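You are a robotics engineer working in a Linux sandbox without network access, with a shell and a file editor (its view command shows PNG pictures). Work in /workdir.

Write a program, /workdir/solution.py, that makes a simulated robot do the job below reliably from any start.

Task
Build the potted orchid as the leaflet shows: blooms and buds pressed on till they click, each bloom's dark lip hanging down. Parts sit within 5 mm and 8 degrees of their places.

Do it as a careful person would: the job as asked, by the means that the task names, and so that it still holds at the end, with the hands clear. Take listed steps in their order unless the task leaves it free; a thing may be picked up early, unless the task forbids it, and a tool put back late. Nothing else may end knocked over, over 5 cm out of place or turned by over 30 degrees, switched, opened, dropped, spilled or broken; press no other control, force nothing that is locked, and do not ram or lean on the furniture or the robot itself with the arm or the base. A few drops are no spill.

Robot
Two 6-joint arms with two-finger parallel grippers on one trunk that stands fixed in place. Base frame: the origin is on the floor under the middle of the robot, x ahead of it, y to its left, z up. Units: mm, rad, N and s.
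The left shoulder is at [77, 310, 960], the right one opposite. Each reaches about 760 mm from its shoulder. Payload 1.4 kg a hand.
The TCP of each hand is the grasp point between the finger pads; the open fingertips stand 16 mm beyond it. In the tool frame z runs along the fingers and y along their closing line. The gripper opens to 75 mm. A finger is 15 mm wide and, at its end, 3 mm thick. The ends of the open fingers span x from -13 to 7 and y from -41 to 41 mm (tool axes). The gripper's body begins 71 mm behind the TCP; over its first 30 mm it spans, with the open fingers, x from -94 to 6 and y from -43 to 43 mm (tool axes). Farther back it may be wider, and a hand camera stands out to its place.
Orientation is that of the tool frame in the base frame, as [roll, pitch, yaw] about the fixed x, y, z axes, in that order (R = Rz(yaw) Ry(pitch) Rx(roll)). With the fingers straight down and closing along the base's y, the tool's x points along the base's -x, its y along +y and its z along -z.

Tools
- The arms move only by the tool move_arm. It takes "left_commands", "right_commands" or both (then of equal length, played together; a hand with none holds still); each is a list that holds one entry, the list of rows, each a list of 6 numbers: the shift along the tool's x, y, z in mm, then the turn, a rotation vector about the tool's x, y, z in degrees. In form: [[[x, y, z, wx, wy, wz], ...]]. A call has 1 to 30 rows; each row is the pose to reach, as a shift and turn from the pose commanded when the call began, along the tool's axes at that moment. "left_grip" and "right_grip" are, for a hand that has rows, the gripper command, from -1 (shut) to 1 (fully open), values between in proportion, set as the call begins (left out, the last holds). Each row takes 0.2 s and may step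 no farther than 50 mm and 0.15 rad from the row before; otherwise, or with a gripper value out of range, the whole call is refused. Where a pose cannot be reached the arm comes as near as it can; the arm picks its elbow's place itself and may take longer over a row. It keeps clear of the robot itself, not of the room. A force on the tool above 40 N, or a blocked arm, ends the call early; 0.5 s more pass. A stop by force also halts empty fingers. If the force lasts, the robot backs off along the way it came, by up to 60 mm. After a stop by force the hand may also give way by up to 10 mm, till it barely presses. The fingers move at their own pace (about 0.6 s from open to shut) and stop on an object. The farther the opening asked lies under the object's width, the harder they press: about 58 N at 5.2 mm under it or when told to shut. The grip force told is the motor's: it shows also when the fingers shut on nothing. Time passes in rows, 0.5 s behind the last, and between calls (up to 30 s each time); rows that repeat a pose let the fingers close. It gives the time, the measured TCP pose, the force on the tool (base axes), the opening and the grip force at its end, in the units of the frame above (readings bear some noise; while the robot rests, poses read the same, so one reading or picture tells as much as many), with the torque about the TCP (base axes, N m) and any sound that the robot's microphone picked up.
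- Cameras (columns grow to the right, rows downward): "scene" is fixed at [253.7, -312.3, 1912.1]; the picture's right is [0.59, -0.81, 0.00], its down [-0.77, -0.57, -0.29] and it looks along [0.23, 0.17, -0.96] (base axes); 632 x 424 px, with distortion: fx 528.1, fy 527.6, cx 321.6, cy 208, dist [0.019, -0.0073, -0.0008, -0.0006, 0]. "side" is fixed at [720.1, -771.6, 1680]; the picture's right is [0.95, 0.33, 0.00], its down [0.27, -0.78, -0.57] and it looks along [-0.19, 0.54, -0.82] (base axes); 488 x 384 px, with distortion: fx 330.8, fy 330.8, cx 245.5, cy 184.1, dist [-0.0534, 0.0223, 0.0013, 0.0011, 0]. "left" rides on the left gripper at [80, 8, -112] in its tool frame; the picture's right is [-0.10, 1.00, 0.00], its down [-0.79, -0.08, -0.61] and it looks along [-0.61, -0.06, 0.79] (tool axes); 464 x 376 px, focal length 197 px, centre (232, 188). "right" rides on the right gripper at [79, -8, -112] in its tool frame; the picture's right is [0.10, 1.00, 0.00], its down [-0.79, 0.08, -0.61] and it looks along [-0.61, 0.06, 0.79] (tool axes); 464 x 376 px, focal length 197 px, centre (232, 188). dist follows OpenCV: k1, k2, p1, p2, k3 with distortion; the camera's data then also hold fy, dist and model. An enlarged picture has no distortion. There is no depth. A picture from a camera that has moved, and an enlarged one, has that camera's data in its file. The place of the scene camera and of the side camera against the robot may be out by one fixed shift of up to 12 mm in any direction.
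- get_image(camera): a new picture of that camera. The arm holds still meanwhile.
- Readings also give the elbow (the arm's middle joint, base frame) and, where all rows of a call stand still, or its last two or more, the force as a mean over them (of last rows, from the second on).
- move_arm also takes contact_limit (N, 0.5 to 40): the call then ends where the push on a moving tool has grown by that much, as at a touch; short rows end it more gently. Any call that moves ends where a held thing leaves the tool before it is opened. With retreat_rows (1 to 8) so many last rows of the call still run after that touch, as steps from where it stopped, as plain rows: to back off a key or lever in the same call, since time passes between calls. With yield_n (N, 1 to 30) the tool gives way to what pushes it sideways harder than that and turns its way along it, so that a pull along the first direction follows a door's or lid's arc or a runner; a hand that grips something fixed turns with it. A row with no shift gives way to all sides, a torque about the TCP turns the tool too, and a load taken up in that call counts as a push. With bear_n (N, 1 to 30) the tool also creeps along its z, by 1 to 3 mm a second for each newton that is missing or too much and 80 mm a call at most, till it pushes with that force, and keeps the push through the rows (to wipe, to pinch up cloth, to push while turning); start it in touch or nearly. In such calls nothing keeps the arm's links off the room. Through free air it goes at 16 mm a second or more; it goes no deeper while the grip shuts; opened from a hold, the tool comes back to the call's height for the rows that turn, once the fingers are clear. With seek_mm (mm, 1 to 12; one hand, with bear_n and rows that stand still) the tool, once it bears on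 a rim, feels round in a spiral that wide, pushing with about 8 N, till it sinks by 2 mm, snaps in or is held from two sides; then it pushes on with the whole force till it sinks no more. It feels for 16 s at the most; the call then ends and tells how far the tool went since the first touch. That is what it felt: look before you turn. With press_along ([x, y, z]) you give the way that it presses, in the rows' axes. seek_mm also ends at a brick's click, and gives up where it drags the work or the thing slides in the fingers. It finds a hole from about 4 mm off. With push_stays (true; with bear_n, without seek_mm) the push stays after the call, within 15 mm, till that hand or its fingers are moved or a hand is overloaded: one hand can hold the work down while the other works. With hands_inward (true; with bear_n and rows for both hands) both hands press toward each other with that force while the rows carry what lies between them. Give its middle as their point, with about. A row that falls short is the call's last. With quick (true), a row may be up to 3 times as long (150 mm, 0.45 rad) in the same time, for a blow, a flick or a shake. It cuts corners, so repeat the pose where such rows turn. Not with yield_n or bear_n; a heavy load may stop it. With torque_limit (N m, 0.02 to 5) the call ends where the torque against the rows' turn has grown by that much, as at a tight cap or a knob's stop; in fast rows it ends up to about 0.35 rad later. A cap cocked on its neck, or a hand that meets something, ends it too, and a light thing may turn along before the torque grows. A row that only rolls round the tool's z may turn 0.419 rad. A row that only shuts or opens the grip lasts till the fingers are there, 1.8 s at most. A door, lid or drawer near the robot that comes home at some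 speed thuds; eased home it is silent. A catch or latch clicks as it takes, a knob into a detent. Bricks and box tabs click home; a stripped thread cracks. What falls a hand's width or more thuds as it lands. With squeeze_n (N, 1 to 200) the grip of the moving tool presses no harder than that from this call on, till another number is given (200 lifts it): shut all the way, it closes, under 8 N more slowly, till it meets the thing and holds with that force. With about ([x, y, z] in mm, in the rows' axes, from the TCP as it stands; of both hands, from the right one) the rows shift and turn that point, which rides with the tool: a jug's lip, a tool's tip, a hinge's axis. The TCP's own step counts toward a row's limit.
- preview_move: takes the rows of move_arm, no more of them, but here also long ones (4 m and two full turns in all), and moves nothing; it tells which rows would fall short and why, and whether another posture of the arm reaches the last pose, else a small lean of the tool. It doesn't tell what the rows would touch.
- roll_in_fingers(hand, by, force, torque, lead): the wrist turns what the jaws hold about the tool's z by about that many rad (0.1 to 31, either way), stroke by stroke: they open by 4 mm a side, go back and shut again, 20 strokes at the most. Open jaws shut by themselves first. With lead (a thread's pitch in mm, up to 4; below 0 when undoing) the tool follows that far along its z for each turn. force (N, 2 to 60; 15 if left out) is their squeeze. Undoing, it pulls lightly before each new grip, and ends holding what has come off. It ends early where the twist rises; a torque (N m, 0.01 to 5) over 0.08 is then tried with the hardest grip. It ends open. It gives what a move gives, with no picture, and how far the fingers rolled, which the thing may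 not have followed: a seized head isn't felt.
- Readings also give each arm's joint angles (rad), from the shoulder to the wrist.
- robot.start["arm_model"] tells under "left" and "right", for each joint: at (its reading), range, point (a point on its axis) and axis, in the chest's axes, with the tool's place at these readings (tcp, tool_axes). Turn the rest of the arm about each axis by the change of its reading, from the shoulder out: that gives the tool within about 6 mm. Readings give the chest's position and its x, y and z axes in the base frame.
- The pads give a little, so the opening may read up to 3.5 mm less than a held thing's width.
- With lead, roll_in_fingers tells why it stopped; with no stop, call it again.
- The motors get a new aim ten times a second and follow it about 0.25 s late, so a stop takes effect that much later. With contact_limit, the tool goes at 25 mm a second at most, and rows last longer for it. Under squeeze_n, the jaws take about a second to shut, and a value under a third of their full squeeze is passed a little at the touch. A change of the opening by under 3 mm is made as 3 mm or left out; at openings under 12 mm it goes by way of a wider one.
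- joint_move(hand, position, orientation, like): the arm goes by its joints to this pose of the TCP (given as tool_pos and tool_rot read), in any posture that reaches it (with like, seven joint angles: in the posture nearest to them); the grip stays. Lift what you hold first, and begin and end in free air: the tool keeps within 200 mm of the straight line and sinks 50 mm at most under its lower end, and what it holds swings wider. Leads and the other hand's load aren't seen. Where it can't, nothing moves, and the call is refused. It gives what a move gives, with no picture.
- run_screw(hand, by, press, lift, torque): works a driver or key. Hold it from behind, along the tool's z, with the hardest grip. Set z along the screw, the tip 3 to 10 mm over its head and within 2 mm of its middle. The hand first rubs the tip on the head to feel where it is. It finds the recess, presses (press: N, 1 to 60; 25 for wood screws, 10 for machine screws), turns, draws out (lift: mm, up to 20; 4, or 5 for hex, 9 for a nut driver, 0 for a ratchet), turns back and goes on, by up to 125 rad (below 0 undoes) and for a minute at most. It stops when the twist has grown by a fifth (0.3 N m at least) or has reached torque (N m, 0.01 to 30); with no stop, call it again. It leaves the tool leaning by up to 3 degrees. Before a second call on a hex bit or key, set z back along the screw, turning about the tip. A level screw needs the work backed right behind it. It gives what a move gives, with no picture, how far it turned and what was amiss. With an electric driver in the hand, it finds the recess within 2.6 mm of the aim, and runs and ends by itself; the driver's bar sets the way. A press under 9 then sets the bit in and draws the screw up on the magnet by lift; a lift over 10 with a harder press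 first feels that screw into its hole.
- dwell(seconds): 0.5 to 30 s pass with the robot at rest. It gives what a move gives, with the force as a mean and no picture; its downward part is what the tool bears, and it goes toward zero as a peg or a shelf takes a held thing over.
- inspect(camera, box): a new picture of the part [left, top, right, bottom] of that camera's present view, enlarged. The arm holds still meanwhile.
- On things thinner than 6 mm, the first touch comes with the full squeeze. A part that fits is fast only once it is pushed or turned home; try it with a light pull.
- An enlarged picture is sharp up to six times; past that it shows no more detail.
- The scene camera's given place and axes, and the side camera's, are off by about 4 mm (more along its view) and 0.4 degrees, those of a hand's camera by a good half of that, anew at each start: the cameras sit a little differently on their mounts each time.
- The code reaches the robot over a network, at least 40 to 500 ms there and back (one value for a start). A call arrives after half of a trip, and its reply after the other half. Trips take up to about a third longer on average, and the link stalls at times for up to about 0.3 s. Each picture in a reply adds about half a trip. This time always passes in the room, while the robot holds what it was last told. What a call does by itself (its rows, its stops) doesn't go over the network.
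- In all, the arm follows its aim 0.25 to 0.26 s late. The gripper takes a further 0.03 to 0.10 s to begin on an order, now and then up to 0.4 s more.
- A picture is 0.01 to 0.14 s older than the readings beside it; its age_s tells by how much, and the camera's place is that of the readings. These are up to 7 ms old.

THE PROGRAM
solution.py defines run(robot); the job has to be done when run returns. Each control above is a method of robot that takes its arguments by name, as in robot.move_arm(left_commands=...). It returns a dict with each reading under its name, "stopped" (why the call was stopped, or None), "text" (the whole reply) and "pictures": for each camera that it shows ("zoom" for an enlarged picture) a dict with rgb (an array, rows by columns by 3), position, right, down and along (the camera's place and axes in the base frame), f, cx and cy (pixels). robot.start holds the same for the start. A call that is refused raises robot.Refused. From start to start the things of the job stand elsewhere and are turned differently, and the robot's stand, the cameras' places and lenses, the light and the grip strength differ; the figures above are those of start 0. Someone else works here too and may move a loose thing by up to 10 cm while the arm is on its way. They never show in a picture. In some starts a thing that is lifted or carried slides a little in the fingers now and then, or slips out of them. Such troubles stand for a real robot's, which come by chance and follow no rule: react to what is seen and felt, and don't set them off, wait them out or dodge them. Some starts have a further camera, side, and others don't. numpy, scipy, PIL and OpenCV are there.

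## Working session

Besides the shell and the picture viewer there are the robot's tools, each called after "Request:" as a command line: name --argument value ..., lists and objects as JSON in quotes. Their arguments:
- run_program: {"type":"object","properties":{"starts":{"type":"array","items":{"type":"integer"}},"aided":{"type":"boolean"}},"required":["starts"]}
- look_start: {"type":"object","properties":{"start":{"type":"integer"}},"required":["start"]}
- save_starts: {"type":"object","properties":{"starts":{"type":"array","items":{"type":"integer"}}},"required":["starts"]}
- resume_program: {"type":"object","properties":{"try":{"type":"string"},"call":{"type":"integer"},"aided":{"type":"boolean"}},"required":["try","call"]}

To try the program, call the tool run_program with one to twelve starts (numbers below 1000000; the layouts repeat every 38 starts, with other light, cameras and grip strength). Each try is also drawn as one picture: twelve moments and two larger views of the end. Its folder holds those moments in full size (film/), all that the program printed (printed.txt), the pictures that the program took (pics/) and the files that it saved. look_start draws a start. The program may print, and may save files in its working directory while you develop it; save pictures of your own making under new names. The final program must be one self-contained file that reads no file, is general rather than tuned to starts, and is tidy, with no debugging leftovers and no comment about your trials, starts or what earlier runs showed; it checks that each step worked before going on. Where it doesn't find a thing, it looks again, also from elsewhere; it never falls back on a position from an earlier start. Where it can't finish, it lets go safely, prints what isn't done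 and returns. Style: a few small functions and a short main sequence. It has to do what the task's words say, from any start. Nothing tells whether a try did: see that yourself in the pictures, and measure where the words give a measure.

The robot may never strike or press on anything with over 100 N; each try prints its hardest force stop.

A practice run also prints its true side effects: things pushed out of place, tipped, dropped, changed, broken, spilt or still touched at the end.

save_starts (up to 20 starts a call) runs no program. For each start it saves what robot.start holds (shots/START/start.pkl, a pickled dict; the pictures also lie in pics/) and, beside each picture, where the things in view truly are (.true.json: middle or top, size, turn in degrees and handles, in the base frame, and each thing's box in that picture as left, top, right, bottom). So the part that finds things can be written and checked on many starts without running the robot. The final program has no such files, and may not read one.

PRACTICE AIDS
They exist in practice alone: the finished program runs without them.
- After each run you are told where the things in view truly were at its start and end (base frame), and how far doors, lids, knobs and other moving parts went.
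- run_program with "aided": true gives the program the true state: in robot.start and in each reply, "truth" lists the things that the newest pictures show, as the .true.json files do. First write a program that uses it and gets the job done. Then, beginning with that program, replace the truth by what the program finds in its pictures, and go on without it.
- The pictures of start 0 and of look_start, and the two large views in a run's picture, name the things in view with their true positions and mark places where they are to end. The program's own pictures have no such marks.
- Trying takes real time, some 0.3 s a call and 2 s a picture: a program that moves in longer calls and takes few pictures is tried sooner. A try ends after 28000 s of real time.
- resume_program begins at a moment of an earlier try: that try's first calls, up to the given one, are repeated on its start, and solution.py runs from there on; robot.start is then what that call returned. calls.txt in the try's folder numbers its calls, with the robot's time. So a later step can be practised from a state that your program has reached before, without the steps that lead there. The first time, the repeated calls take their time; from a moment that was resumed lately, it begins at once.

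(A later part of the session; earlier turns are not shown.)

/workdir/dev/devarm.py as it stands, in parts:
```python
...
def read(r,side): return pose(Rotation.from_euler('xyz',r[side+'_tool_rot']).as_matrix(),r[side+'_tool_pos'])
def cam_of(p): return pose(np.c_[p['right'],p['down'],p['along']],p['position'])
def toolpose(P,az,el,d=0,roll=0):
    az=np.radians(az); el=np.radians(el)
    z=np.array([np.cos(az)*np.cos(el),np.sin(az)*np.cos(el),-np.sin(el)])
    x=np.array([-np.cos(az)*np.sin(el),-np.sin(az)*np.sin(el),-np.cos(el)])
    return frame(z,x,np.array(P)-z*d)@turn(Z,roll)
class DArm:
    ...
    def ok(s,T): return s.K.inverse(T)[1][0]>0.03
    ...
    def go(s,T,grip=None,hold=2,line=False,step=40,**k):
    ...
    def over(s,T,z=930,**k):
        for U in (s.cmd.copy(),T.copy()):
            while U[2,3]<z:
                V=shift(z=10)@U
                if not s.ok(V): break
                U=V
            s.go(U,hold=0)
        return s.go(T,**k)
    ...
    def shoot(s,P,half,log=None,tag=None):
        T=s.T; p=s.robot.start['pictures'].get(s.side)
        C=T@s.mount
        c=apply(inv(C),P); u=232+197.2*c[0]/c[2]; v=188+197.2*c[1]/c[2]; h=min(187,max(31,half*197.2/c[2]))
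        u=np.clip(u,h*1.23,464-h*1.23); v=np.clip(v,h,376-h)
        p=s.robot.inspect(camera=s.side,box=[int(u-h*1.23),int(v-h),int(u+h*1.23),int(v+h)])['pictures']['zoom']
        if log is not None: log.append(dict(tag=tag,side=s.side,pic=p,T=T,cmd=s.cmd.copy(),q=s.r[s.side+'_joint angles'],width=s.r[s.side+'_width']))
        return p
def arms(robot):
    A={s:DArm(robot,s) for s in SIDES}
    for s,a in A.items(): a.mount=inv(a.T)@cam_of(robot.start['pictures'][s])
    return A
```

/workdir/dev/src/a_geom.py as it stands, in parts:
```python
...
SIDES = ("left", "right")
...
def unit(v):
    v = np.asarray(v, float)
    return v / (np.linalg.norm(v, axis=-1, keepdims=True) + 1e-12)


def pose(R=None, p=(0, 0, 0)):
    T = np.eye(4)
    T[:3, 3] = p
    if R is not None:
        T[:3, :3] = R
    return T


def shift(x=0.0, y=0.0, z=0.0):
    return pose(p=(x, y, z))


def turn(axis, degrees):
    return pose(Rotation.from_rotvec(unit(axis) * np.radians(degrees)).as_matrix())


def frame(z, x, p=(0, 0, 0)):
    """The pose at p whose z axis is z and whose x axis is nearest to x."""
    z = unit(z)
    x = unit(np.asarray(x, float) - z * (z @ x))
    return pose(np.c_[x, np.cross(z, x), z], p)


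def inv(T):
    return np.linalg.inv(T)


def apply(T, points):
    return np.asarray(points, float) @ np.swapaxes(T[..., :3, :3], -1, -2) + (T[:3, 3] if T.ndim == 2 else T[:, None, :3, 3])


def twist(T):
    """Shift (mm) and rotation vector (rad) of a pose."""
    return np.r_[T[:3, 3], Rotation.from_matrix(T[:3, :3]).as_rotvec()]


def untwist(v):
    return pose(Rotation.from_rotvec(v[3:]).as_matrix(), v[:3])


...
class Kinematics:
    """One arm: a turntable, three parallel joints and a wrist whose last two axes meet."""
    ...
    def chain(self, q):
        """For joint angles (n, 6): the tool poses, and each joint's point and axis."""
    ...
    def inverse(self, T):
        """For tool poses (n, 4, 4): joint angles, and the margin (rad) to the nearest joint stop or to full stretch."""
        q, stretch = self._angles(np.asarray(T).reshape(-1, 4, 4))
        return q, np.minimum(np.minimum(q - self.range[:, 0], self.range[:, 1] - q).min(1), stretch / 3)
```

View /workdir/pics/a.png

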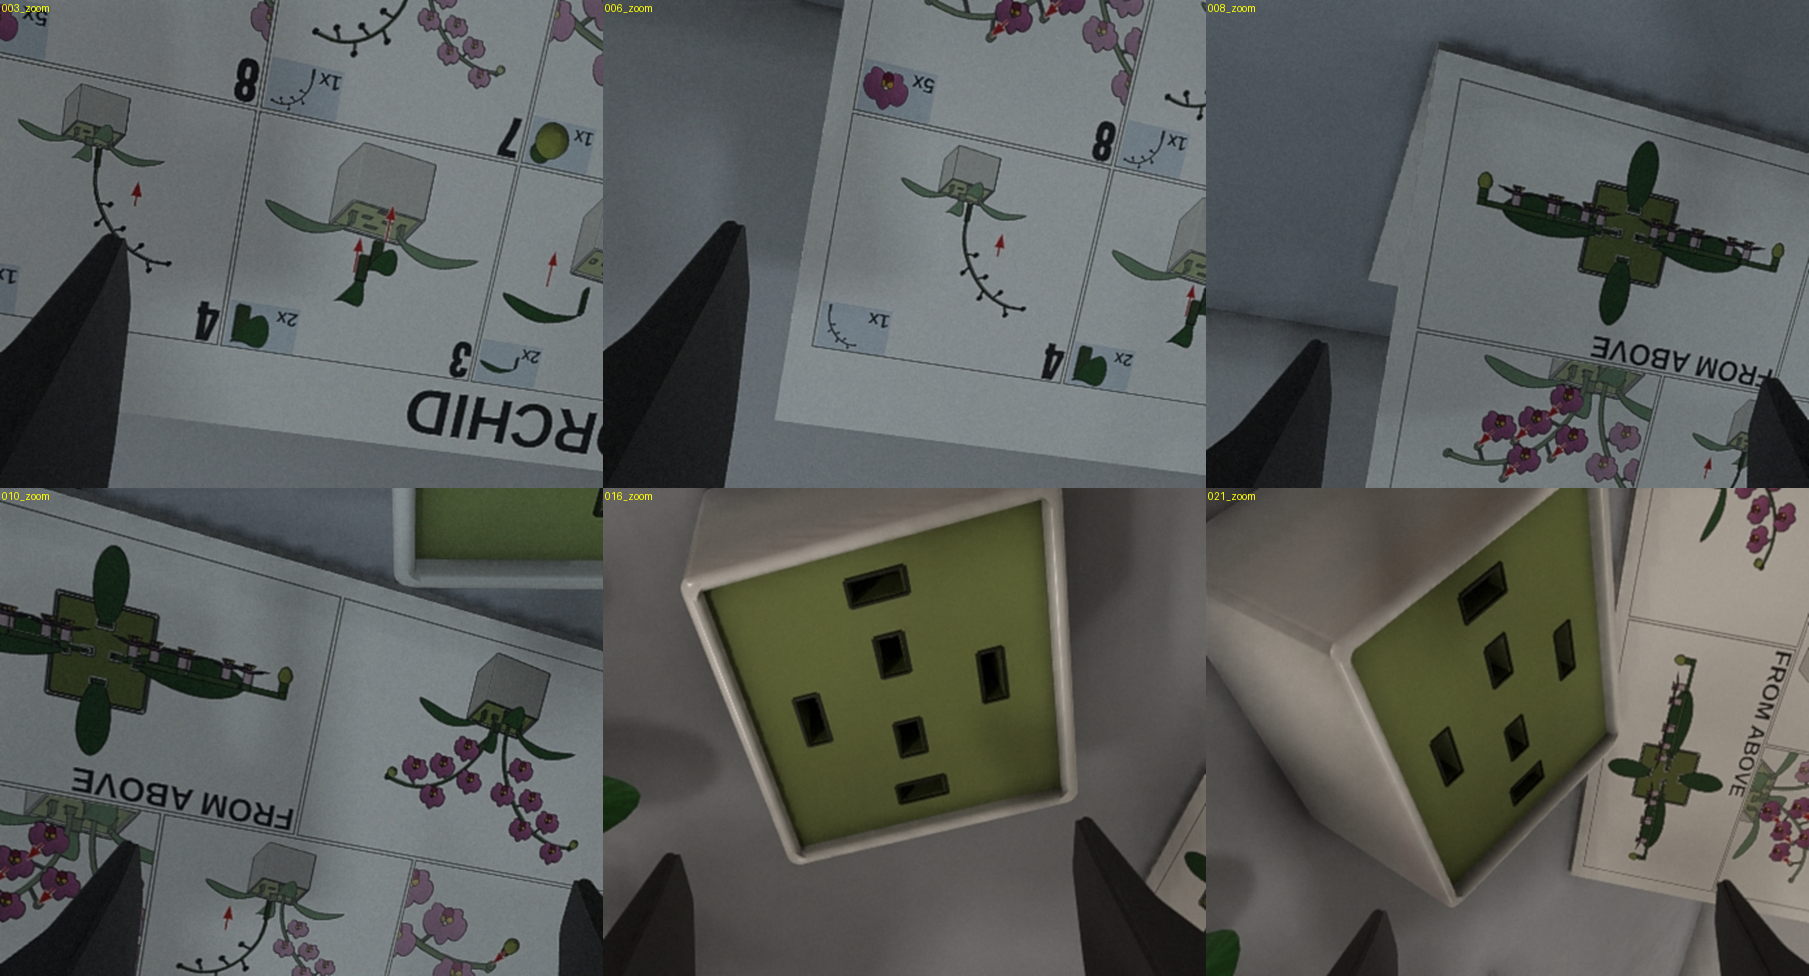

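```bash
cd /workdir; cat > dev/src/c_vision.py <<'EOF'


# ---------------------------------------------------------------- fitting models to pictures

class View:
    """An undistorted picture, its camera, and maps of how well each pixel matches a colour."""

    def __init__(self, picture, white, camera=None):
        self.rgb = picture["rgb"].astype(np.float32) / np.float32(white)
        self.f, self.centre = picture["f"], np.array([picture["cx"], picture["cy"]]) - PIXEL_CENTRE
        axes = Rotation.from_matrix(np.c_[picture["right"], picture["down"], picture["along"]]).as_matrix()
        self.camera = pose(axes, picture["position"]) if camera is None else camera
        self.shape = self.rgb.shape[:2]
        self.hidden = np.zeros(self.shape, np.uint8)
        self.maps = {}

    def project(self, points):
        c = apply(inv(self.camera), points)
        return c[..., :2] / np.maximum(c[..., 2:], 5.0) * self.f + self.centre

    def ray(self, pixels):
        p = (np.asarray(pixels, float) - self.centre) / self.f
        return unit(np.concatenate([p, np.ones_like(p[..., :1])], -1)) @ self.camera[:3, :3].T

    def at_height(self, pixels, z):
        ray, eye = self.ray(pixels), self.camera[:3, 3]
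        return eye + ray * ((z - eye[2]) / ray[..., 2:])

    def scale(self, point):
        """Pixels per mm at a point."""
        return self.f / max(apply(inv(self.camera), point)[2], 20.0)

    def colour(self, name):
        if name not in self.maps:
            r, g, b = cv2.split(cv2.GaussianBlur(self.rgb, (0, 0), 1.0))
            self.maps[name] = np.clip(COLOURS[name](r, g, b), 0, 1).astype(np.float32)
        return self.maps[name]

    def paint(self, model, T, colour=None, image=None):
        """The silhouette of a model, or of its pieces of one colour."""
        image = np.zeros(self.shape, np.uint8) if image is None else image
        pixels = np.round(np.clip(self.project(apply(T, model.vertices)), -4000, 4000) * 16).astype(np.int32)
        for piece, name in model.pieces:
            if colour in (None, name):
                cv2.fillConvexPoly(image, cv2.convexHull(pixels[piece]), 1, shift=4)
        return image

    def hide(self, model, T, border=3):
        """Leave out what a model covers."""
        self.hidden |= cv2.dilate(self.paint(model, T), np.ones((2 * border + 1,) * 2, np.uint8))


def sample(image, pixels, outside=0):
    p = pixels.astype(np.float32).reshape(len(pixels), -1, 2)
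    return cv2.remap(image, p[..., 0], p[..., 1], cv2.INTER_LINEAR, borderValue=outside).reshape(pixels.shape[:-1] + image.shape[2:])


def outline(view, model, T, spacing=5.0):
    """Points on the visible borders of a model's colours: vertex pairs and shares, outward normals, colours."""
    pixels = np.clip(view.project(apply(T, model.vertices)), -4000, 4000)
    found = []
    for colour in model.colours:
        hulls = [piece[cv2.convexHull(pixels[piece].astype(np.float32), returnPoints=False)[:, 0]]
                 for piece, name in model.pieces if name == colour]
        a, b = np.concatenate(hulls), np.concatenate([np.roll(h, -1) for h in hulls])
        step = pixels[b] - pixels[a]
        run = np.r_[0, np.cumsum(np.linalg.norm(step, axis=1))]
        at = np.arange(spacing / 2, run[-1], max(spacing, run[-1] / 6000))
        k = np.searchsorted(run, at) - 1
        share = (at - run[k]) / (run[k + 1] - run[k])
        point, normal = pixels[a[k]] + step[k] * share[:, None], unit(step[k, ::-1] * [1, -1])
        if len(point):
            cover = view.paint(model, T, colour) | view.hidden
            for other in model.covers.get(colour, ()):
                cover |= view.paint(model, T, other)
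            keep = (sample(cover, point + 2.2 * normal, 1) == 0) & (sample(view.hidden, point - 2 * normal, 1) == 0)
            found.append((a[k][keep], b[k][keep], share[keep], normal[keep], np.full(keep.sum(), colour)))
    return [np.concatenate(v) for v in zip(*found)] if found else [np.zeros(0, int)] * 5


def find_edges(view, points, normals, colours, reach):
    """How far along each normal the colour really ends (pixels), and how clearly."""
    steps = np.arange(-reach - 4, reach + 5, dtype=float)
    lines = points[:, None] + normals[:, None] * steps[:, None]
    value = np.zeros(lines.shape[:2], np.float32)
    for name in set(colours):
        value[colours == name] = sample(view.colour(name), lines[colours == name])
    drop = (value[:, :-8] + value[:, 1:-7] + value[:, 2:-6] - value[:, 6:-2] - value[:, 7:-1] - value[:, 8:]) / 3
    drop += 0.5 * (value[:, 3:-5] - value[:, 5:-3])
    blind = sample(view.hidden, lines, 1) > 0
    drop[blind[:, :-8] | blind[:, 8:]] = 0
    best = np.argmax(drop * (1 - 0.4 * (steps[4:-4] / reach) ** 2), 1)
    rows = np.arange(len(points))
    near = best[:, None] + np.arange(9)
    rgb = sample(view.rgb, lines[rows[:, None], near])
    slope = np.maximum(np.einsum("nkc,nc->nk", np.diff(rgb, axis=1), rgb[:, 7] - rgb[:, 1]), 0) ** 2
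    middle = slope @ (np.arange(8) - 3.5) / (slope.sum(1) + 1e-12)
    return steps[4:-4][best] + middle, drop[rows, best]


def fit(model, T, views, spread, reaches=(16, 10, 6, 4, 3, 3), prior=None):
    """Move a model onto its edges in the views.

    spread: how far the pose may differ from the prior, as a 6 x 6 information matrix in the model's frame.
    Returns the pose, the share of its outline that was found, and the information matrix of the result."""
    prior = T if prior is None else prior
    share, information = 0.0, spread
    for reach in reaches:
        terms = []
        for view in views:
            a, b, t, normal, colour = outline(view, model, T)
            if len(a) >= 8:
                local = model.vertices[a] + (model.vertices[b] - model.vertices[a]) * t[:, None]
                pixel = view.project(apply(T, local))
                offset, clear = find_edges(view, pixel, normal, colour, reach)
                terms.append((view, local, normal, np.sum(pixel * normal, 1) + offset, clear > 0.3))
        if not terms:
            return T, 0.0, spread
        for _ in range(3):
            information, pull, hits = spread.copy(), spread @ twist(inv(T) @ prior), []
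            for view, local, normal, target, seen in terms:
                M = inv(view.camera) @ T
                c = apply(M, local)
                miss = target - np.sum(view.project(apply(T, local)) * normal, 1)
                slope = (np.c_[normal, -np.sum(normal * c[:, :2], 1) / c[:, 2]] * (view.f / c[:, 2:])) @ M[:3, :3]
                jac = np.c_[slope, np.cross(local, slope)]
                weight = seen / (1 + (miss / max(reach / 3, 1.0)) ** 2) ** 2 * EDGE_WEIGHT
                information = information + jac.T @ (jac * weight[:, None])
                pull = pull + jac.T @ (miss * weight)
                hits.append(seen & (np.abs(miss) < max(1.5, 0.45 * view.scale(T[:3, 3]))))
            T = T @ untwist(np.linalg.solve(information, pull))
        share = np.concatenate(hits).mean()
    return T, share, information


def leeway(T, mm, degrees, about=(0, 0, 0)):
    """Information matrix, in the frame T, of a point of it known to mm and a turn known to degrees (base axes)."""
    to_base = np.kron(np.eye(2), T[:3, :3])
    to_base[:3, 3:] = T[:3, :3] @ np.cross(np.eye(3), about).T
    sigma = np.r_[np.broadcast_to(mm, 3), np.radians(np.broadcast_to(degrees, 3))]
    return to_base.T @ np.diag(sigma ** -2.0) @ to_base


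def slide(view, model, T, reach_mm, twists=(0,)):
    """The pose whose silhouette matches best among those shifted across the line of sight and turned about it."""
    middle = apply(T, model.middle)
    sight, scale = unit(middle - view.camera[:3, 3]), view.scale(middle)
    k = min(1.0, 1.2 / scale)
    pad = int(reach_mm * scale * k) + 2

    def small(image):
        return cv2.resize(image.astype(np.float32), None, fx=k, fy=k, interpolation=cv2.INTER_AREA)

    seen = {c: cv2.copyMakeBorder(small(np.where(view.hidden, 0, view.colour(c) - 0.3)), pad, pad, pad, pad, cv2.BORDER_CONSTANT, value=0)
            for c in model.colours}
    far = np.hypot(*np.mgrid[-pad:pad + 1, -pad:pad + 1]) / pad
    best = (-np.inf, T)
    for degrees in twists:
        U = shift(*middle) @ turn(sight, degrees) @ shift(*-middle) @ T
        total = 0
        for c in model.colours:
            mask = small(view.paint(model, U, c))
            ring = cv2.dilate(mask, np.ones((5, 5), np.uint8)) - mask
            total = total + cv2.matchTemplate(seen[c], mask - 0.5 * ring, cv2.TM_CCORR) / np.sqrt(mask.sum() + 20)
        total = total * (1 - 0.2 * far ** 2)
        row, col = np.unravel_index(np.argmax(total), total.shape)
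        if total[row, col] > best[0]:
            ray = view.ray(view.project(middle) + (np.array([col, row]) - pad) / k)
            eye, swing = view.camera[:3, 3], np.cross(sight, ray)
            best = (total[row, col], shift(*eye) @ untwist(np.r_[0, 0, 0, swing]) @ shift(*-eye) @ U)
    return best[1]
EOF
cat > dev/src/b_models.py <<'EOF'


# ---------------------------------------------------------------- the parts

PIXEL_CENTRE = 0.5
EDGE_WEIGHT = 0.25

COLOURS = {
    "green": lambda r, g, b: (g - np.maximum(r, b)) / (g + 0.05) * 5 - 0.15,
    "soil": lambda r, g, b: np.minimum(g - b, 4 * (g - 0.92 * r)) * 4,
    "slot": lambda r, g, b: 1 - (g - b) * 3.5,
    "pink": lambda r, g, b: (np.minimum(r, 1.5 * b) - g - np.maximum(g - b, 0) * 3) / (r + 0.1) * 4 - 0.25,
}


class Model:
    """A rigid thing as convex pieces, each of one colour."""

    def __init__(self, pieces, covers=None):
        self.vertices = np.concatenate([np.asarray(v, float) for v, _ in pieces])
        ends = np.cumsum([len(v) for v, _ in pieces])
        self.pieces = [(np.arange(e - len(v), e), colour) for e, (v, colour) in zip(ends, pieces)]
        self.colours = sorted({colour for _, colour in pieces if colour})
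        self.covers = covers or {}
        self.middle = (self.vertices.min(0) + self.vertices.max(0)) / 2


def box(xs, ys, zs):
    return np.array([(x, y, z) for x in xs for y in ys for z in zs], float)
EOF
cat > dev/common.py <<'EOF'
import glob,pickle,json,sys,time
for f in sorted(glob.glob('/workdir/dev/src/*.py')): exec(compile(open(f).read(),f,'exec'))
from PIL import Image
np.set_printoptions(precision=2,suppress=True,linewidth=200)
def loadpic(path):
    p=json.load(open(path[:-4]+'.json')); p['rgb']=np.array(Image.open(path).convert('RGB')); return p
def draw(view,model,T,img=None,col=(255,255,0),up=1):
    if img is None: img=np.clip(view.rgb*170,0,255).astype(np.uint8).copy(); img=cv2.resize(img,None,fx=up,fy=up,interpolation=cv2.INTER_CUBIC)
    a,b,t,n,c=outline(view,model,T,3)
    if len(a):
      for p in view.project(apply(T,model.vertices[a]+(model.vertices[b]-model.vertices[a])*t[:,None])):
        x,y=np.round((p+.5)*up-.5).astype(int)
        if 0<=x<img.shape[1] and 0<=y<img.shape[0]: img[y,x]=col
    return img
def sheet(imgs,out,cols=4,scale=1):
    if scale!=1: imgs=[cv2.resize(i,None,fx=scale,fy=scale,interpolation=cv2.INTER_AREA) for i in imgs]
    h=max(i.shape[0] for i in imgs);w=max(i.shape[1] for i in imgs); rows=(len(imgs)+cols-1)//cols
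    M=np.zeros((h*rows,w*cols,3),np.uint8)
    for k,i in enumerate(imgs): M[(k//cols)*h:(k//cols)*h+i.shape[0],(k%cols)*w:(k%cols)*w+i.shape[1]]=i
    Image.fromarray(M).save(out)
def label(img,t):
    cv2.putText(img,str(t),(3,14),cv2.FONT_HERSHEY_SIMPLEX,0.5,(255,255,0),1); return img
def greywhite(rgb):
    x=rgb.reshape(-1,3).astype(float); s=x.sum(1); k=(s>np.percentile(s,50))&((x.max(1)-x.min(1))<0.25*x.max(1))
    return np.median(x[k],0) if k.sum()>50 else np.full(3,130.)
def bundle(make,params,obs,sig,rounds=(6,4,3,3),spreads=None,verbose=True):
    """obs: list of dict(views=[...],T=pose,spread=info,prior=pose). Refines shape params and the poses."""
    params=np.array(params,float); p0=params.copy(); n=len(params)
    for reach in rounds:
        m=make(params); dV=np.stack([(make(params+np.eye(n)[k]*1e-3).vertices-m.vertices)/1e-3 for k in range(n)],-1)
        H=np.diag(np.asarray(sig,float)**-2.0*np.ones(n)); g=H@(p0-params); R=[]
        for o in obs:
            o['T'],o['share'],_=fit(m,o['T'],o['views'],o['spread'],(reach,reach),o.get('prior'))
            T=o['T']; A=np.zeros((6+n,6+n)); A[:6,:6]=o['spread']; bb=np.zeros(6+n)
            if o.get('prior') is not None: bb[:6]=o['spread']@twist(inv(T)@o['prior'])
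            for view in o['views']:
                a,b,t,normal,colour=outline(view,m,T,3.0)
                if len(a)<8: continue
                local=m.vertices[a]+(m.vertices[b]-m.vertices[a])*t[:,None]
                miss,clear=find_edges(view,view.project(apply(T,local)),normal,colour,reach)
                M=inv(view.camera)@T; c=apply(M,local)
                slope=(np.c_[normal,-np.sum(normal*c[:,:2],1)/c[:,2]]*(view.f/c[:,2:]))@M[:3,:3]
                d=dV[a]+(dV[b]-dV[a])*t[:,None,None]
                Jm=np.c_[slope,np.cross(local,slope),np.einsum('nc,nck->nk',slope,d)]
                w=(clear>0.3)/(1+(miss/max(reach/2.5,1))**2)**2*0.25
                A+=Jm.T@(Jm*w[:,None]); bb+=Jm.T@(miss*w); R.append(np.abs(miss[clear>0.3]))
            S=A[6:,:6]@np.linalg.inv(A[:6,:6]); H+=A[6:,6:]-S@A[:6,6:]; g+=bb[6:]-S@bb[:6]
        params+=np.linalg.solve(H,g)
        if verbose: print('reach',reach,'median miss px',np.median(np.concatenate(R)).round(3),'share',np.mean([o['share'] for o in obs]).round(3))
    return params,np.sqrt(np.diag(np.linalg.inv(H)))
EOF
cat > dev/fitpot.py <<'EOF'
exec(open('/workdir/dev/common.py').read())
log=[l for l in pickle.load(open('/workdir/runs/007_start5/log.pkl','rb')) if l['tag']=='pot']
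p0=np.array([[0,36,9.5,4],[0,-36,9.5,4],[0,14,4.8,6],[0,-14,4.8,6],[29,0,4,8.5],[-29,0,4,8.5]],float)
def make(p):
    return Model([(box([x-a,x+a],[y-b,y+b],[0]),'slot') for x,y,a,b in p.reshape(6,4)])
m=make(p0); obs=[]; imgs=[]
T0=shift(470,34,815)@turn(Z,-69+90)
for l in log:
    v=View(l['pic'],greywhite(l['pic']['rgb']))
    soil=Model([(box([-46,46],[-46,46],[0]),'soil')])
    T=slide(v,soil,T0,30,(-6,-3,0,3,6))
    T,sh,_=fit(m,T,[v],leeway(T,10,5),(24,16,10,6,4,3))
    obs.append(dict(views=[v],T=T,spread=leeway(T,100,50),l=l,share=sh))
print([round(o['share'],2) for o in obs])
sheet([label(draw(o['views'][0],m,o['T']),i) for i,o in enumerate(obs[:12])],'/workdir/pics/a.png',4,0.8)
pickle.dump([(o['T'],o['share']) for o in obs],open('/workdir/dev/tmp.pkl','wb'))
EOF
python3 dev/fitpot.py
```

```text
[np.float64(0.68), np.float64(0.75), np.float64(0.72), np.float64(0.7), np.float64(0.74), np.float64(0.68), np.float64(0.72), np.float64(0.72), np.float64(0.69), np.float64(0.75), np.float64(0.71), np.float64(0.73), np.float64(0.74), np.float64(0.72), np.float64(0.7), np.float64(0.79), np.float64(0.72), np.float64(0.73), np.float64(0.74), np.float64(0.76), np.float64(0.7), np.float64(0.73), np.float64(0.8), np.float64(0.71), np.float64(0.72), np.float64(0.73), np.float64(0.69), np.float64(0.68), np.float64(0.63), np.float64(0.69), np.float64(0.65), np.float64(0.76), np.float64(0.67), np.float64(0.66), np.float64(0.69), np.float64(0.69), np.float64(0.74), np.float64(0.68), np.float64(0.71), np.float64(0.72), np.float64(0.73), np.float64(0.67), np.float64(0.67), np.float64(0.68), np.float64(0.62), np.float64(0.61), np.float64(0.72), np.float64(0.7)]
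```

View /workdir/pics/a.png

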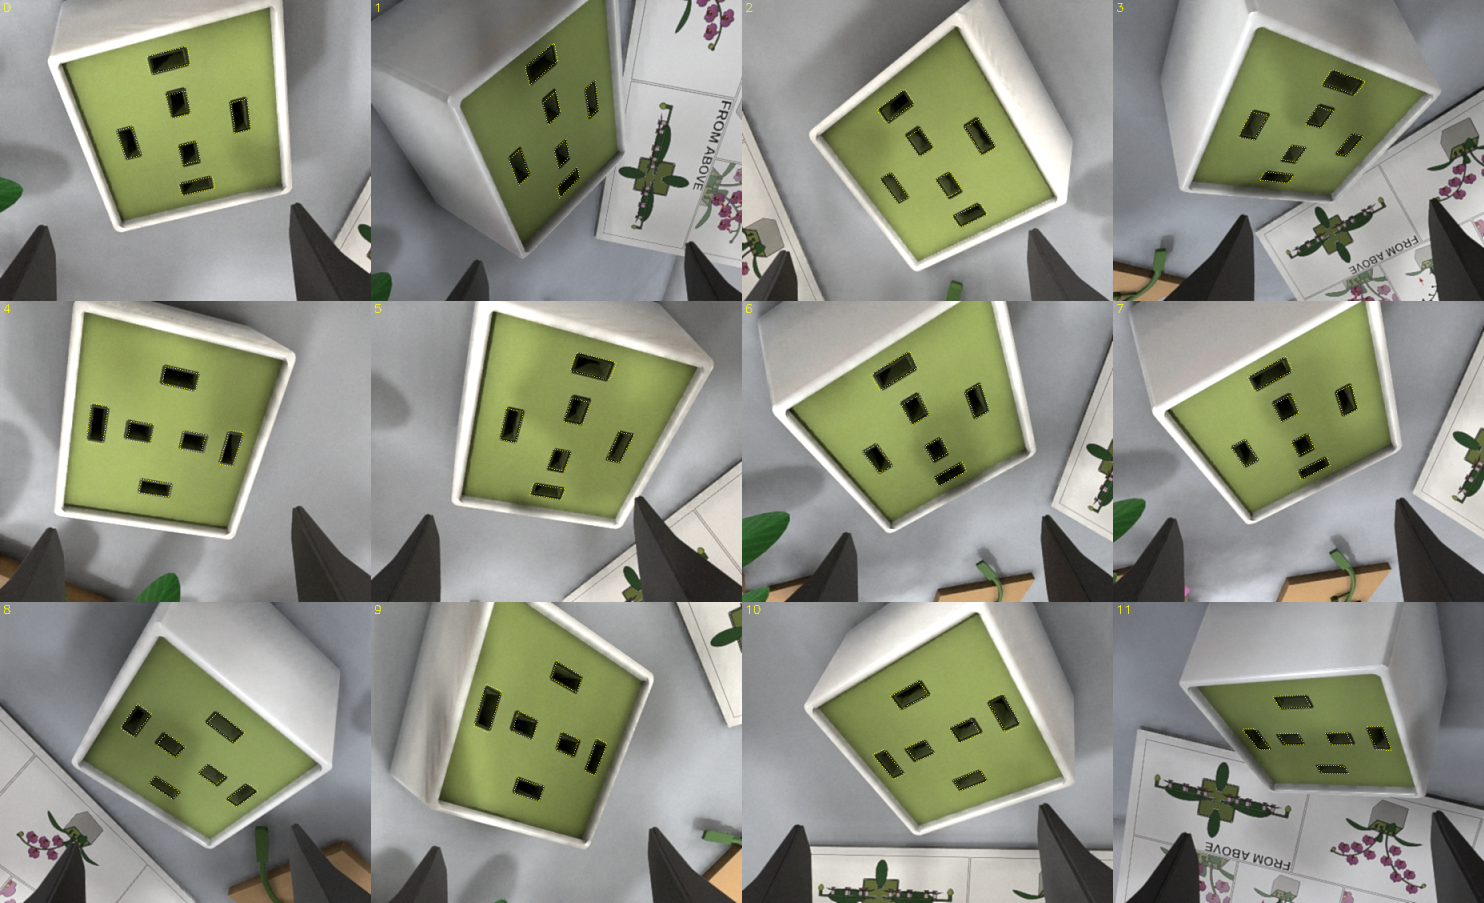

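```bash
cd /workdir; cat >> dev/fitpot.py <<'EOF'
p,sg=bundle(make,p0.ravel(),obs,0.7,(4,3,3))
print(p.reshape(6,4))
m=make(p)
# scale from fixed cameras
for f,z in (('005',815),('015',815)):
    pic=loadpic(f'/workdir/runs/002_start0/pics/{f}_zoom.png'); v=View(pic,greywhite(pic['rgb']))
    T=shift(639,-36,815)@turn(Z,-156+90); T=slide(v,m,T,20); T,sh,_=fit(m,T,[v],leeway(T,1000,0.5),(8,5,3,3,3,3))
    print('fixed cam',T[:3,3],sh,'dist ratio',np.linalg.norm(T[:3,3]-v.camera[:3,3])/np.linalg.norm([639,-36,815]-v.camera[:3,3]))
D=[]
for o in obs:
    l=o['l']; T,sh,inf=fit(m,o['T'],o['views'],o['spread'],(3,3))
    true=T0@inv(T)@l['T']
    e=twist(inv(l['T'])@true)
    D.append((l['side'],l['T'],true,l['cmd'],l['q']))
    if len(D)%2: print(l['side'],np.array(l['q'])[[0,1,3,4,5,6]],'dpos',(true-l['T'])[:3,3],'drot tool',np.degrees(e[3:]),'base',np.degrees(l['T'][:3,:3]@e[3:]),round(sh,2))
pickle.dump(D,open('/workdir/dev/armerr5.pkl','wb'))
EOF
python3 dev/fitpot.py | tail -n +2
```

```text
reach 4 median miss px 0.646 share 0.733
reach 3 median miss px 0.229 share 0.977
reach 3 median miss px 0.172 share 0.97
[[  0.02  35.33   9.13   4.44]
 [ -0.01 -35.32   9.12   4.45]
 [  0.    14.54   4.98   7.02]
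 [ -0.01 -14.54   4.98   7.03]
 [ 29.07  -0.02   4.46   9.1 ]
 [-29.06   0.02   4.46   9.11]]
fixed cam [652.36 -29.82 758.  ] 1.0 dist ratio 1.0486120692394543
fixed cam [641.9  -16.75 775.63] 0.9607843137254902 dist ratio 1.0370812201615531
left [ 0.61  0.87  0.76  1.41  1.55 -0.75] dpos [-4.61 -0.28 10.65] drot tool [-1.76 -3.   -1.42] base [-2.66 -2.25  1.4 ] 0.98
left [0.58 0.52 1.36 1.04 1.72 1.93] dpos [-8.27 -7.57 16.42] drot tool [ 2.39  2.09 -1.5 ] base [-2.84 -1.92  0.78] 0.96
left [ 0.64  0.73  1.05  1.28  1.58 -1.83] dpos [-1.13 -1.2  13.62] drot tool [-3.85 -1.   -1.51] base [-3.73 -1.55  1.33] 0.84
left [ 0.62  0.54  1.53  0.66  1.49 -0.91] dpos [-6.73  1.02 12.67] drot tool [-1.99 -2.27 -0.66] base [-2.41 -1.85  0.58] 0.96
left [0.7  0.62 1.31 1.06 1.99 1.73] dpos [-8.73 -8.07 11.13] drot tool [ 1.89  1.74 -2.53] base [-3.17 -1.22  1.21] 0.99
left [0.5  0.64 1.21 1.04 1.48 0.39] dpos [-8.11 -0.67 13.  ] drot tool [ 1.88 -2.64 -0.75] base [-2.33 -2.24  0.82] 0.95
left [ 0.81  0.56  1.54  0.67  1.95 -0.89] dpos [-9.07 -0.22 10.24] drot tool [-1.47 -2.15 -2.25] base [-3.05 -1.36  0.82] 0.94
left [ 0.66  0.75  1.19  1.04  1.58 -1.12] dpos [-2.08  1.28  9.74] drot tool [-1.82 -2.25 -1.55] base [-2.76 -1.19  1.32] 0.91
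left [ 0.62  0.22  2.27 -0.17  1.78  1.12] dpos [-17.47  -0.33  15.69] drot tool [ 3.01 -0.25 -1.19] base [-2.7  -1.76 -0.4 ] 0.96
left [ 0.56  0.14  2.24 -0.02  1.68  0.75] dpos [-15.02   2.55  15.21] drot tool [ 2.73 -1.41 -1.16] base [-2.71 -1.85 -0.14] 0.93
left [0.56 0.9  0.64 1.43 1.64 0.53] dpos [-6.91 -4.46 12.86] drot tool [ 2.19 -2.04 -1.36] base [-2.47 -1.93  1.  ] 0.95
left [0.85 1.16 0.49 1.49 2.15 0.37] dpos [-11.34 -11.14   0.74] drot tool [ 2.11 -1.37 -2.61] base [-3.33 -0.96  1.08] 1.0
right [0.98 1.13 0.51 1.39 2.27 0.93] dpos [-4.8   1.51  4.86] drot tool [ 1.65 -0.81  1.34] base [-0.63 -1.32 -1.75] 0.98
right [ 0.9   0.49  1.54  0.59  1.84 -0.61] dpos [ -4.22 -10.32   6.59] drot tool [0.46 1.73 2.02] base [-0.49  0.31 -2.64] 0.99
right [0.62 0.81 1.03 1.1  1.6  1.68] dpos [-0.95 -0.23  6.15] drot tool [ 1.12 -1.97  1.91] base [-1.89  0.21 -2.28] 0.99
right [0.64 0.88 0.75 1.29 1.6  1.05] dpos [-1.34 -3.3   7.63] drot tool [ 2.01 -0.78  2.28] base [-1.67  0.38 -2.63] 0.97
right [ 0.95  1.03  0.83  1.06  2.19 -0.4 ] dpos [-3.87 -5.52  7.27] drot tool [1.02 1.36 1.57] base [-0.44 -0.99 -2.04] 1.0
right [ 0.69  0.54  1.51  0.6   1.55 -0.5 ] dpos [ -3.94 -10.78   3.45] drot tool [0.64 2.04 2.39] base [-1.18  1.01 -2.81] 0.98
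right [1.02 0.38 1.92 0.34 2.3  1.77] dpos [-3.21 -2.81  3.88] drot tool [ 0.71 -1.56  1.36] base [-0.08 -0.43 -2.14] 0.92
right [ 0.96  0.44  1.77  0.42  1.99 -0.83] dpos [-6.02 -9.42  5.53] drot tool [0.12 1.61 1.53] base [-0.37 -0.02 -2.19] 0.99
right [0.55 0.47 1.81 0.13 1.37 0.32] dpos [-5.15 -5.18  1.8 ] drot tool [1.9  1.3  2.32] base [-0.99  2.05 -2.35] 0.98
right [0.56 1.03 0.56 1.44 1.49 1.24] dpos [-2.02 -0.38  6.96] drot tool [ 1.86 -1.35  2.04] base [-2.17  0.39 -2.14] 0.98
right [ 0.73  0.63  1.38  0.81  1.55 -1.64] dpos [-0.64 -9.57  5.09] drot tool [-1.22  1.45  2.1 ] base [-1.37  0.35 -2.45] 0.96
right [ 0.87  0.18  2.3  -0.22  1.75 -0.96] dpos [ -3.39 -13.02   1.31] drot tool [-0.27  1.7   2.15] base [ 0.06  1.29 -2.43] 0.95
```

```bash
cd /workdir; cat > dev/fitpot2.py <<'EOF'
exec(open('/workdir/dev/common.py').read())
log=[l for l in pickle.load(open('/workdir/runs/007_start5/log.pkl','rb')) if l['tag']=='pot']
p=np.array([[0,34,8.78,4.28],[0,-34,8.78,4.28],[0,14,4.79,6.76],[0,-14,4.79,6.76],[28,0,4.28,8.78],[-28,0,4.28,8.78]],float)
m=Model([(box([x-a,x+a],[y-b,y+b],[0]),'slot') for x,y,a,b in p])
T0=shift(470,34,815)@turn(Z,-69+90); D=[]
for l,(T,_) in zip(log,pickle.load(open('/workdir/dev/tmp.pkl','rb'))):
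    v=View(l['pic'],greywhite(l['pic']['rgb']))
    T=T.copy(); T[:3,3]=v.camera[:3,3]+(T[:3,3]-v.camera[:3,3])*0.965
    T,sh,inf=fit(m,T,[v],leeway(T,100,50),(5,4,3,3,3))
    D.append((l['side'],l['T'],T0@inv(T)@l['T'],l['cmd'],v.camera))
pickle.dump(D,open('/workdir/dev/armerr5.pkl','wb'))
EOF
python3 dev/fitpot2.py
cat > dev/armerr.py <<'EOF'
exec(open('/workdir/dev/common.py').read())
from scipy.optimize import least_squares
D=pickle.load(open('/workdir/dev/armerr5.pkl','rb')); st=pickle.load(open('/workdir/shots/5/start.pkl','rb'))
for side in SIDES:
    K=Kinematics(st,side); d=[x for x in D if x[0]==side]
    Q=K.inverse(np.array([x[1] for x in d]))[0]; QC=K.inverse(np.array([x[3] for x in d]))[0]
    print(side,'mounts',np.array([(inv(x[1])@x[4])[:3,3] for x in d[:4]]))
    E=np.array([np.r_[(x[2]-x[1])[:3,3],np.degrees(x[1][:3,:3]@twist(inv(x[1])@x[2])[3:])] for x in d])
    print('raw mean',E.mean(0),'sd',E.std(0))
    Tq,P,A=K.chain(Q)
    # gravity torque per joint from point masses
    com=[(P[:,1]+P[:,2])/2,(P[:,2]+P[:,3])/2,P[:,4],apply(Tq,np.array([[-44,0,-110.]]))[:,0]]; mass=[1.5,1.0,0.5,0.8]; first=[1,2,3,5]
    G=np.zeros((len(d),6))
    for c,ms,fi in zip(com,mass,first):
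        for j in range(fi+1): G[:,j]+=np.sum(np.cross(c-P[:,j],[0,0,-9.81e-3*ms])*A[:,j],1)
    def res(p,mode):
        dq=p[:6]+0*Q
        if 'g' in mode: dq=dq+G*p[18:24]
        if 'b' in mode: dq=dq+np.sign(QC-Q)*p[24:30]
        if 'c' in mode: dq=dq+np.sign(G)*p[30:36]
        T=untwist(p[12:18]*('w' in mode))@K.chain(Q+dq)[0]@untwist(p[6:12])
        r=np.array([twist(inv(t)@x[2]) for t,x in zip(T,d)])*[1,1,1,150,150,150]
        return np.r_[r.ravel(),p*1e-2]
    for mode in ('','w','wg','wgb','wgbc'):
        s=least_squares(res,np.zeros(36),args=(mode,)); r=s.fun[:-36].reshape(-1,6)
        print(mode,'rms mm',r[:,:3].std(0),'deg',np.degrees(r[:,3:].std(0)/150))
        print('   off',np.degrees(s.x[:6]),'mount',s.x[6:9],np.degrees(s.x[9:12]),'world',s.x[12:15],np.degrees(s.x[15:18]))
        if mode=='wgbc': print('   g',np.degrees(s.x[18:24]),'b',np.degrees(s.x[24:30]),'c',np.degrees(s.x[30:36]))
EOF
python3 dev/armerr.py
```

```text
left mounts [[  80.86    7.3  -111.17]
 [  80.92    7.34 -111.33]
 [  80.98    7.37 -111.14]
 [  80.74    7.35 -111.16]]
raw mean [-5.1  -3.51  4.91 -2.79 -1.64  0.71] sd [2.53 2.4  3.89 0.38 0.41 0.54]
 rms mm [2.53 2.34 2.26] deg [0.41 0.37 0.31]
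   off [ 0.25 -2.21  3.41 -3.72 -1.07  0.66] mount [ 0.63 -0.19 -2.99] [-0.24 -0.08 -0.7 ] world [0. 0. 0.] [0. 0. 0.]
w rms mm [1.11 1.26 0.71] deg [0.18 0.24 0.2 ]
   off [ 1.86 -0.73  1.46 -4.16 -1.92 -0.28] mount [ 0.06 -0.1  -1.03] [-0.2   0.13 -1.15] world [ 2.43 14.62  1.12] [ 0.88 -0.13  2.43]
wg rms mm [1.01 1.06 0.64] deg [0.19 0.26 0.2 ]
   off [-1.75 -1.91  2.58 -3.7  -1.72 -0.02] mount [-0.08  0.   -0.38] [-0.22  0.02 -0.95] world [ 0.95  3.97 -1.44] [ 0.12 -1.02 -1.28]
wgb rms mm [0.8  0.94 0.57] deg [0.17 0.25 0.17]
   off [-4.11 -0.78  1.86 -3.43 -1.6  -0.21] mount [-0.39 -0.13 -3.  ] [-0.21 -0.04 -1.03] world [-0.6  -2.91 -2.35] [-0.41 -1.66 -3.53]
wgbc rms mm [0.81 0.94 0.57] deg [0.16 0.24 0.15]
   off [-3.83 -0.44  0.92 -1.71 -1.59 -0.15] mount [-0.4  -0.1  -3.13] [-0.2  -0.04 -0.98] world [-0.54 -2.15 -2.73] [-0.35 -1.57 -3.25]
   g [ -0.     0.14  -0.15   0.75   3.07 261.31] b [-0.16 -0.06 -0.06 -0.05 -0.01 -0.  ] c [ 0.   -0.44  0.92 -1.71  0.05 -0.14]
right mounts [[  79.98   -7.53 -112.21]
 [  79.37   -7.79 -112.1 ]
 [  79.65   -7.77 -111.9 ]
 [  79.85   -7.91 -112.49]]
raw mean [ 0.49 -3.51 -1.3  -0.96  0.52 -2.35] sd [1.72 1.81 1.31 0.62 1.04 0.31]
 rms mm [1.11 1.31 0.65] deg [0.26 0.32 0.14]
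   off [-0.    0.22 -0.39  1.15  1.49  3.12] mount [-0.26  0.02  0.86] [ 0.02  0.24 -0.98] world [0. 0. 0.] [0. 0. 0.]
w rms mm [0.89 0.95 0.56] deg [0.12 0.16 0.13]
   off [ 0.81 -0.6   0.63  0.75  1.41  2.99] mount [ 0.01 -0.01  1.07] [ 0.15  0.08 -0.18] world [  2.22 -11.49   1.06] [-0.61  0.28 -0.21]
wg rms mm [0.86 0.9  0.58] deg [0.12 0.15 0.13]
   off [-0.64 -0.9   0.46  0.87  1.4   2.67] mount [-0.11  0.06  1.33] [0.17 0.04 0.05] world [ 1.59 -7.33 -0.21] [-0.3  -0.1   1.23]
wgb rms mm [0.25 0.42 0.4 ] deg [0.12 0.13 0.05]
   off [-0.72 -0.64  0.1   1.06  1.44  3.1 ] mount [-0.39 -0.    0.14] [ 0.18  0.01 -0.34] world [ 1.47 -6.72 -1.43] [-0.23 -0.12  1.3 ]
wgbc rms mm [0.24 0.41 0.4 ] deg [0.13 0.13 0.05]
   off [-0.67 -0.33  0.05  0.53  1.45  3.09] mount [-0.39 -0.    0.14] [ 0.19  0.01 -0.33] world [ 1.51 -6.89 -1.47] [-0.24 -0.11  1.25]
   g [   0.      0.05    0.01    0.53    0.7  -419.41] b [-0.16 -0.07 -0.   -0.01 -0.06 -0.04] c [ 0.   -0.33  0.05  0.53 -0.02  0.  ]
```

```bash
cd /workdir
cat > dev/e4.py <<'EOF'
def run(robot):
    A=arms(robot); log=[]; rng=np.random.default_rng(2)
    truth=robot.start['truth']
    for s in SIDES: A[s].go(toolpose([250,400 if s=='left' else -400,1000],0,90))
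    seen={}; todo=[]
    for t in truth:
        key=(t['name'],t['tilt'])
        if 'pot' in t['name'] or key in seen: continue
        seen[key]=1; todo.append(t)
    for t in todo:
        half=max(t['size'])*0.6+8
        for cam in ('scene','side'):
            p=robot.start['pictures'][cam]; c=apply(inv(cam_of(p)),t['centre']); u=p['cx']+p['f']*c[0]/c[2]; v=p['cy']+p['f']*c[1]/c[2]; h=max(33,half*p['f']/c[2])
            H,W=p['rgb'].shape[:2]
            if h<u<W-h and h<v<H-h:
                log.append(dict(tag=t,side=cam,pic=robot.inspect(camera=cam,box=[int(u-h),int(v-h),int(u+h),int(v+h)])['pictures']['zoom']))
    for s in SIDES:
      a=A[s]
      for t in todo:
        P=np.array(t['centre'])
        if (P[1]>0)!=(s=='left'): continue
        half=max(t['size'])*0.6+10; n=0; tries=0
        while n<(10 if 'spike' in t['name'] else 7) and tries<20000:
            tries+=1
            if 'spike' in t['name']:
                Q=P+np.r_[rng.uniform(-70,70,2),0]*(n>3); d=rng.uniform(120,200) if n<=3 else rng.uniform(50,90); half=160 if n<=3 else 70
            else: Q=P; d=rng.uniform(35,60)+half*0.6
            T=toolpose(Q,rng.uniform(-90,90),rng.uniform(30,140),d,rng.uniform(-120,120))
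            if not a.ok(T) or apply(T,[80,0,-112])[2]<835 or apply(T,[-94,0,-71])[2]<840 or T[2,3]<(835 if 'leaf' in t['name'] else 800) or T[0,3]<200: continue
            a.over(T,z=880); a.shoot(Q,half,log,t); n+=1
      a.over(toolpose([250,400 if s=='left' else -400,1000],0,90))
    pickle.dump(log,open('log.pkl','wb'))
EOF
cat dev/src/a_geom.py dev/devarm.py dev/e4.py > solution.py
```

```text
(no output)
```

Request:
run_program --starts '[2,1]' --aided true

```text
start 2: the program ran to its end; ended at 361 s after 302 calls; force stops 0; side effects: none; picture: runs/008_start2/film.png
truly, at the start (base frame, mm): orchid pot middle [480.0, -4.0, 779.0], turned 84.0 degrees; long orchid leaf middle [379.0, -69.0, 755.0], turned -109.0 degrees; long orchid leaf middle [378.0, 88.0, 770.0], turned -1.0 degrees; short orchid leaf middle [356.0, 20.0, 770.0], turned -1.0 degrees; short orchid leaf middle [289.0, -121.0, 762.0], turned 4.0 degrees; tall flower spike middle [622.0, 333.0, 759.0], turned -36.0 degrees; short flower spike middle [503.0, -347.0, 759.0], turned -105.0 degrees; orchid bloom middle [291.0, 170.0, 749.0], turned 78.0 degrees; orchid bloom middle [410.0, 182.0, 757.0], turned -57.0 degrees; orchid bloom middle [310.0, 267.0, 750.0], turned -179.0 degrees; orchid bloom middle [549.0, 116.0, 749.0], turned 162.0 degrees; orchid bloom middle [341.0, 332.0, 757.0], turned -82.0 degrees; orchid bloom middle [415.0, 330.0, 757.0], turned -137.0 degrees; orchid bud middle [273.0, 430.0, 747.0], turned -141.0 degrees; orchid bloom middle [341.0, -187.0, 757.0], turned -98.0 degrees; orchid bloom middle [298.0, -341.0, 749.0], turned -100.0 degrees
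truly, at the end (base frame, mm): orchid pot middle [480.0, -4.0, 779.0], turned 84.0 degrees; long orchid leaf middle [379.0, -69.0, 755.0], turned -109.0 degrees; long orchid leaf middle [378.0, 88.0, 770.0], turned -1.0 degrees; short orchid leaf middle [356.0, 20.0, 770.0], turned -1.0 degrees; short orchid leaf middle [289.0, -121.0, 762.0], turned 4.0 degrees; tall flower spike middle [622.0, 333.0, 759.0], turned -36.0 degrees; short flower spike middle [503.0, -347.0, 759.0], turned -105.0 degrees; orchid bloom middle [291.0, 170.0, 749.0], turned 78.0 degrees; orchid bloom middle [410.0, 182.0, 757.0], turned -57.0 degrees; orchid bloom middle [310.0, 267.0, 750.0], turned -179.0 degrees; orchid bloom middle [549.0, 116.0, 749.0], turned 162.0 degrees; orchid bloom middle [341.0, 332.0, 757.0], turned -82.0 degrees; orchid bloom middle [415.0, 330.0, 757.0], turned -137.0 degrees; orchid bud middle [273.0, 430.0, 747.0], turned -141.0 degrees; orchid bloom middle [341.0, -187.0, 757.0], turned -98.0 degrees; orchid bloom middle [298.0, -341.0, 749.0], turned -100.0 degrees

start 1: the program ran to its end; ended at 417 s after 272 calls; force stops 0; side effects: none; picture: runs/008_start1/film.png
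truly, at the start (base frame, mm): orchid pot middle [626.0, 75.0, 779.0], turned 91.0 degrees; long orchid leaf middle [475.0, -34.0, 770.0], turned 0.0 degrees; long orchid leaf middle [376.0, -39.0, 750.0], turned 95.0 degrees; short orchid leaf middle [516.0, 24.0, 749.0], turned -3.0 degrees; short orchid leaf middle [545.0, -105.0, 749.0], turned -9.0 degrees; tall flower spike middle [716.0, 307.0, 759.0], turned -68.0 degrees; short flower spike middle [630.0, -287.0, 759.0], turned -131.0 degrees; orchid bloom middle [375.0, 190.0, 749.0], turned 4.0 degrees; orchid bloom middle [517.0, 169.0, 757.0], turned -52.0 degrees; orchid bloom middle [439.0, 239.0, 757.0], turned -107.0 degrees; orchid bloom middle [513.0, 243.0, 757.0], turned -37.0 degrees; orchid bloom middle [366.0, 306.0, 749.0], turned -92.0 degrees; orchid bloom middle [494.0, 517.0, 749.0], turned 102.0 degrees; orchid bud middle [462.0, 359.0, 755.0], turned -93.0 degrees; orchid bloom middle [390.0, -185.0, 750.0], turned 136.0 degrees; orchid bloom middle [699.0, -40.0, 749.0], turned 144.0 degrees
truly, at the end (base frame, mm): orchid pot middle [626.0, 75.0, 779.0], turned 91.0 degrees; long orchid leaf middle [475.0, -34.0, 770.0], turned 0.0 degrees; long orchid leaf middle [376.0, -39.0, 750.0], turned 95.0 degrees; short orchid leaf middle [516.0, 24.0, 749.0], turned -3.0 degrees; short orchid leaf middle [545.0, -105.0, 749.0], turned -9.0 degrees; tall flower spike middle [716.0, 307.0, 759.0], turned -68.0 degrees; short flower spike middle [630.0, -287.0, 759.0], turned -131.0 degrees; orchid bloom middle [375.0, 190.0, 749.0], turned 4.0 degrees; orchid bloom middle [517.0, 169.0, 757.0], turned -52.0 degrees; orchid bloom middle [439.0, 239.0, 757.0], turned -107.0 degrees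; orchid bloom middle [513.0, 243.0, 757.0], turned -37.0 degrees; orchid bloom middle [366.0, 306.0, 749.0], turned -92.0 degrees; orchid bloom middle [494.0, 517.0, 749.0], turned 102.0 degrees; orchid bud middle [462.0, 359.0, 755.0], turned -93.0 degrees; orchid bloom middle [390.0, -185.0, 750.0], turned 136.0 degrees; orchid bloom middle [699.0, -40.0, 749.0], turned 144.0 degrees
```

```bash
cd /workdir; cat > dev/show.py <<'EOF'
exec(open('/workdir/dev/common.py').read())
log=sum([pickle.load(open(f'/workdir/runs/008_start{s}/log.pkl','rb')) for s in (2,1)],[])
ims=[label(l['pic']['rgb'].copy(),f"{i} {l['tag']['name'][:5]} {l['tag']['tilt']}")[:376,:520] for i,l in enumerate(log) if sys.argv[1] in l['tag']['name'] and l['side'] in SIDES]
sheet(ims[:int(sys.argv[2])],'/workdir/pics/a.png',7,0.6)
EOF
python3 dev/show.py leaf 49
```

```text
(no output)
```

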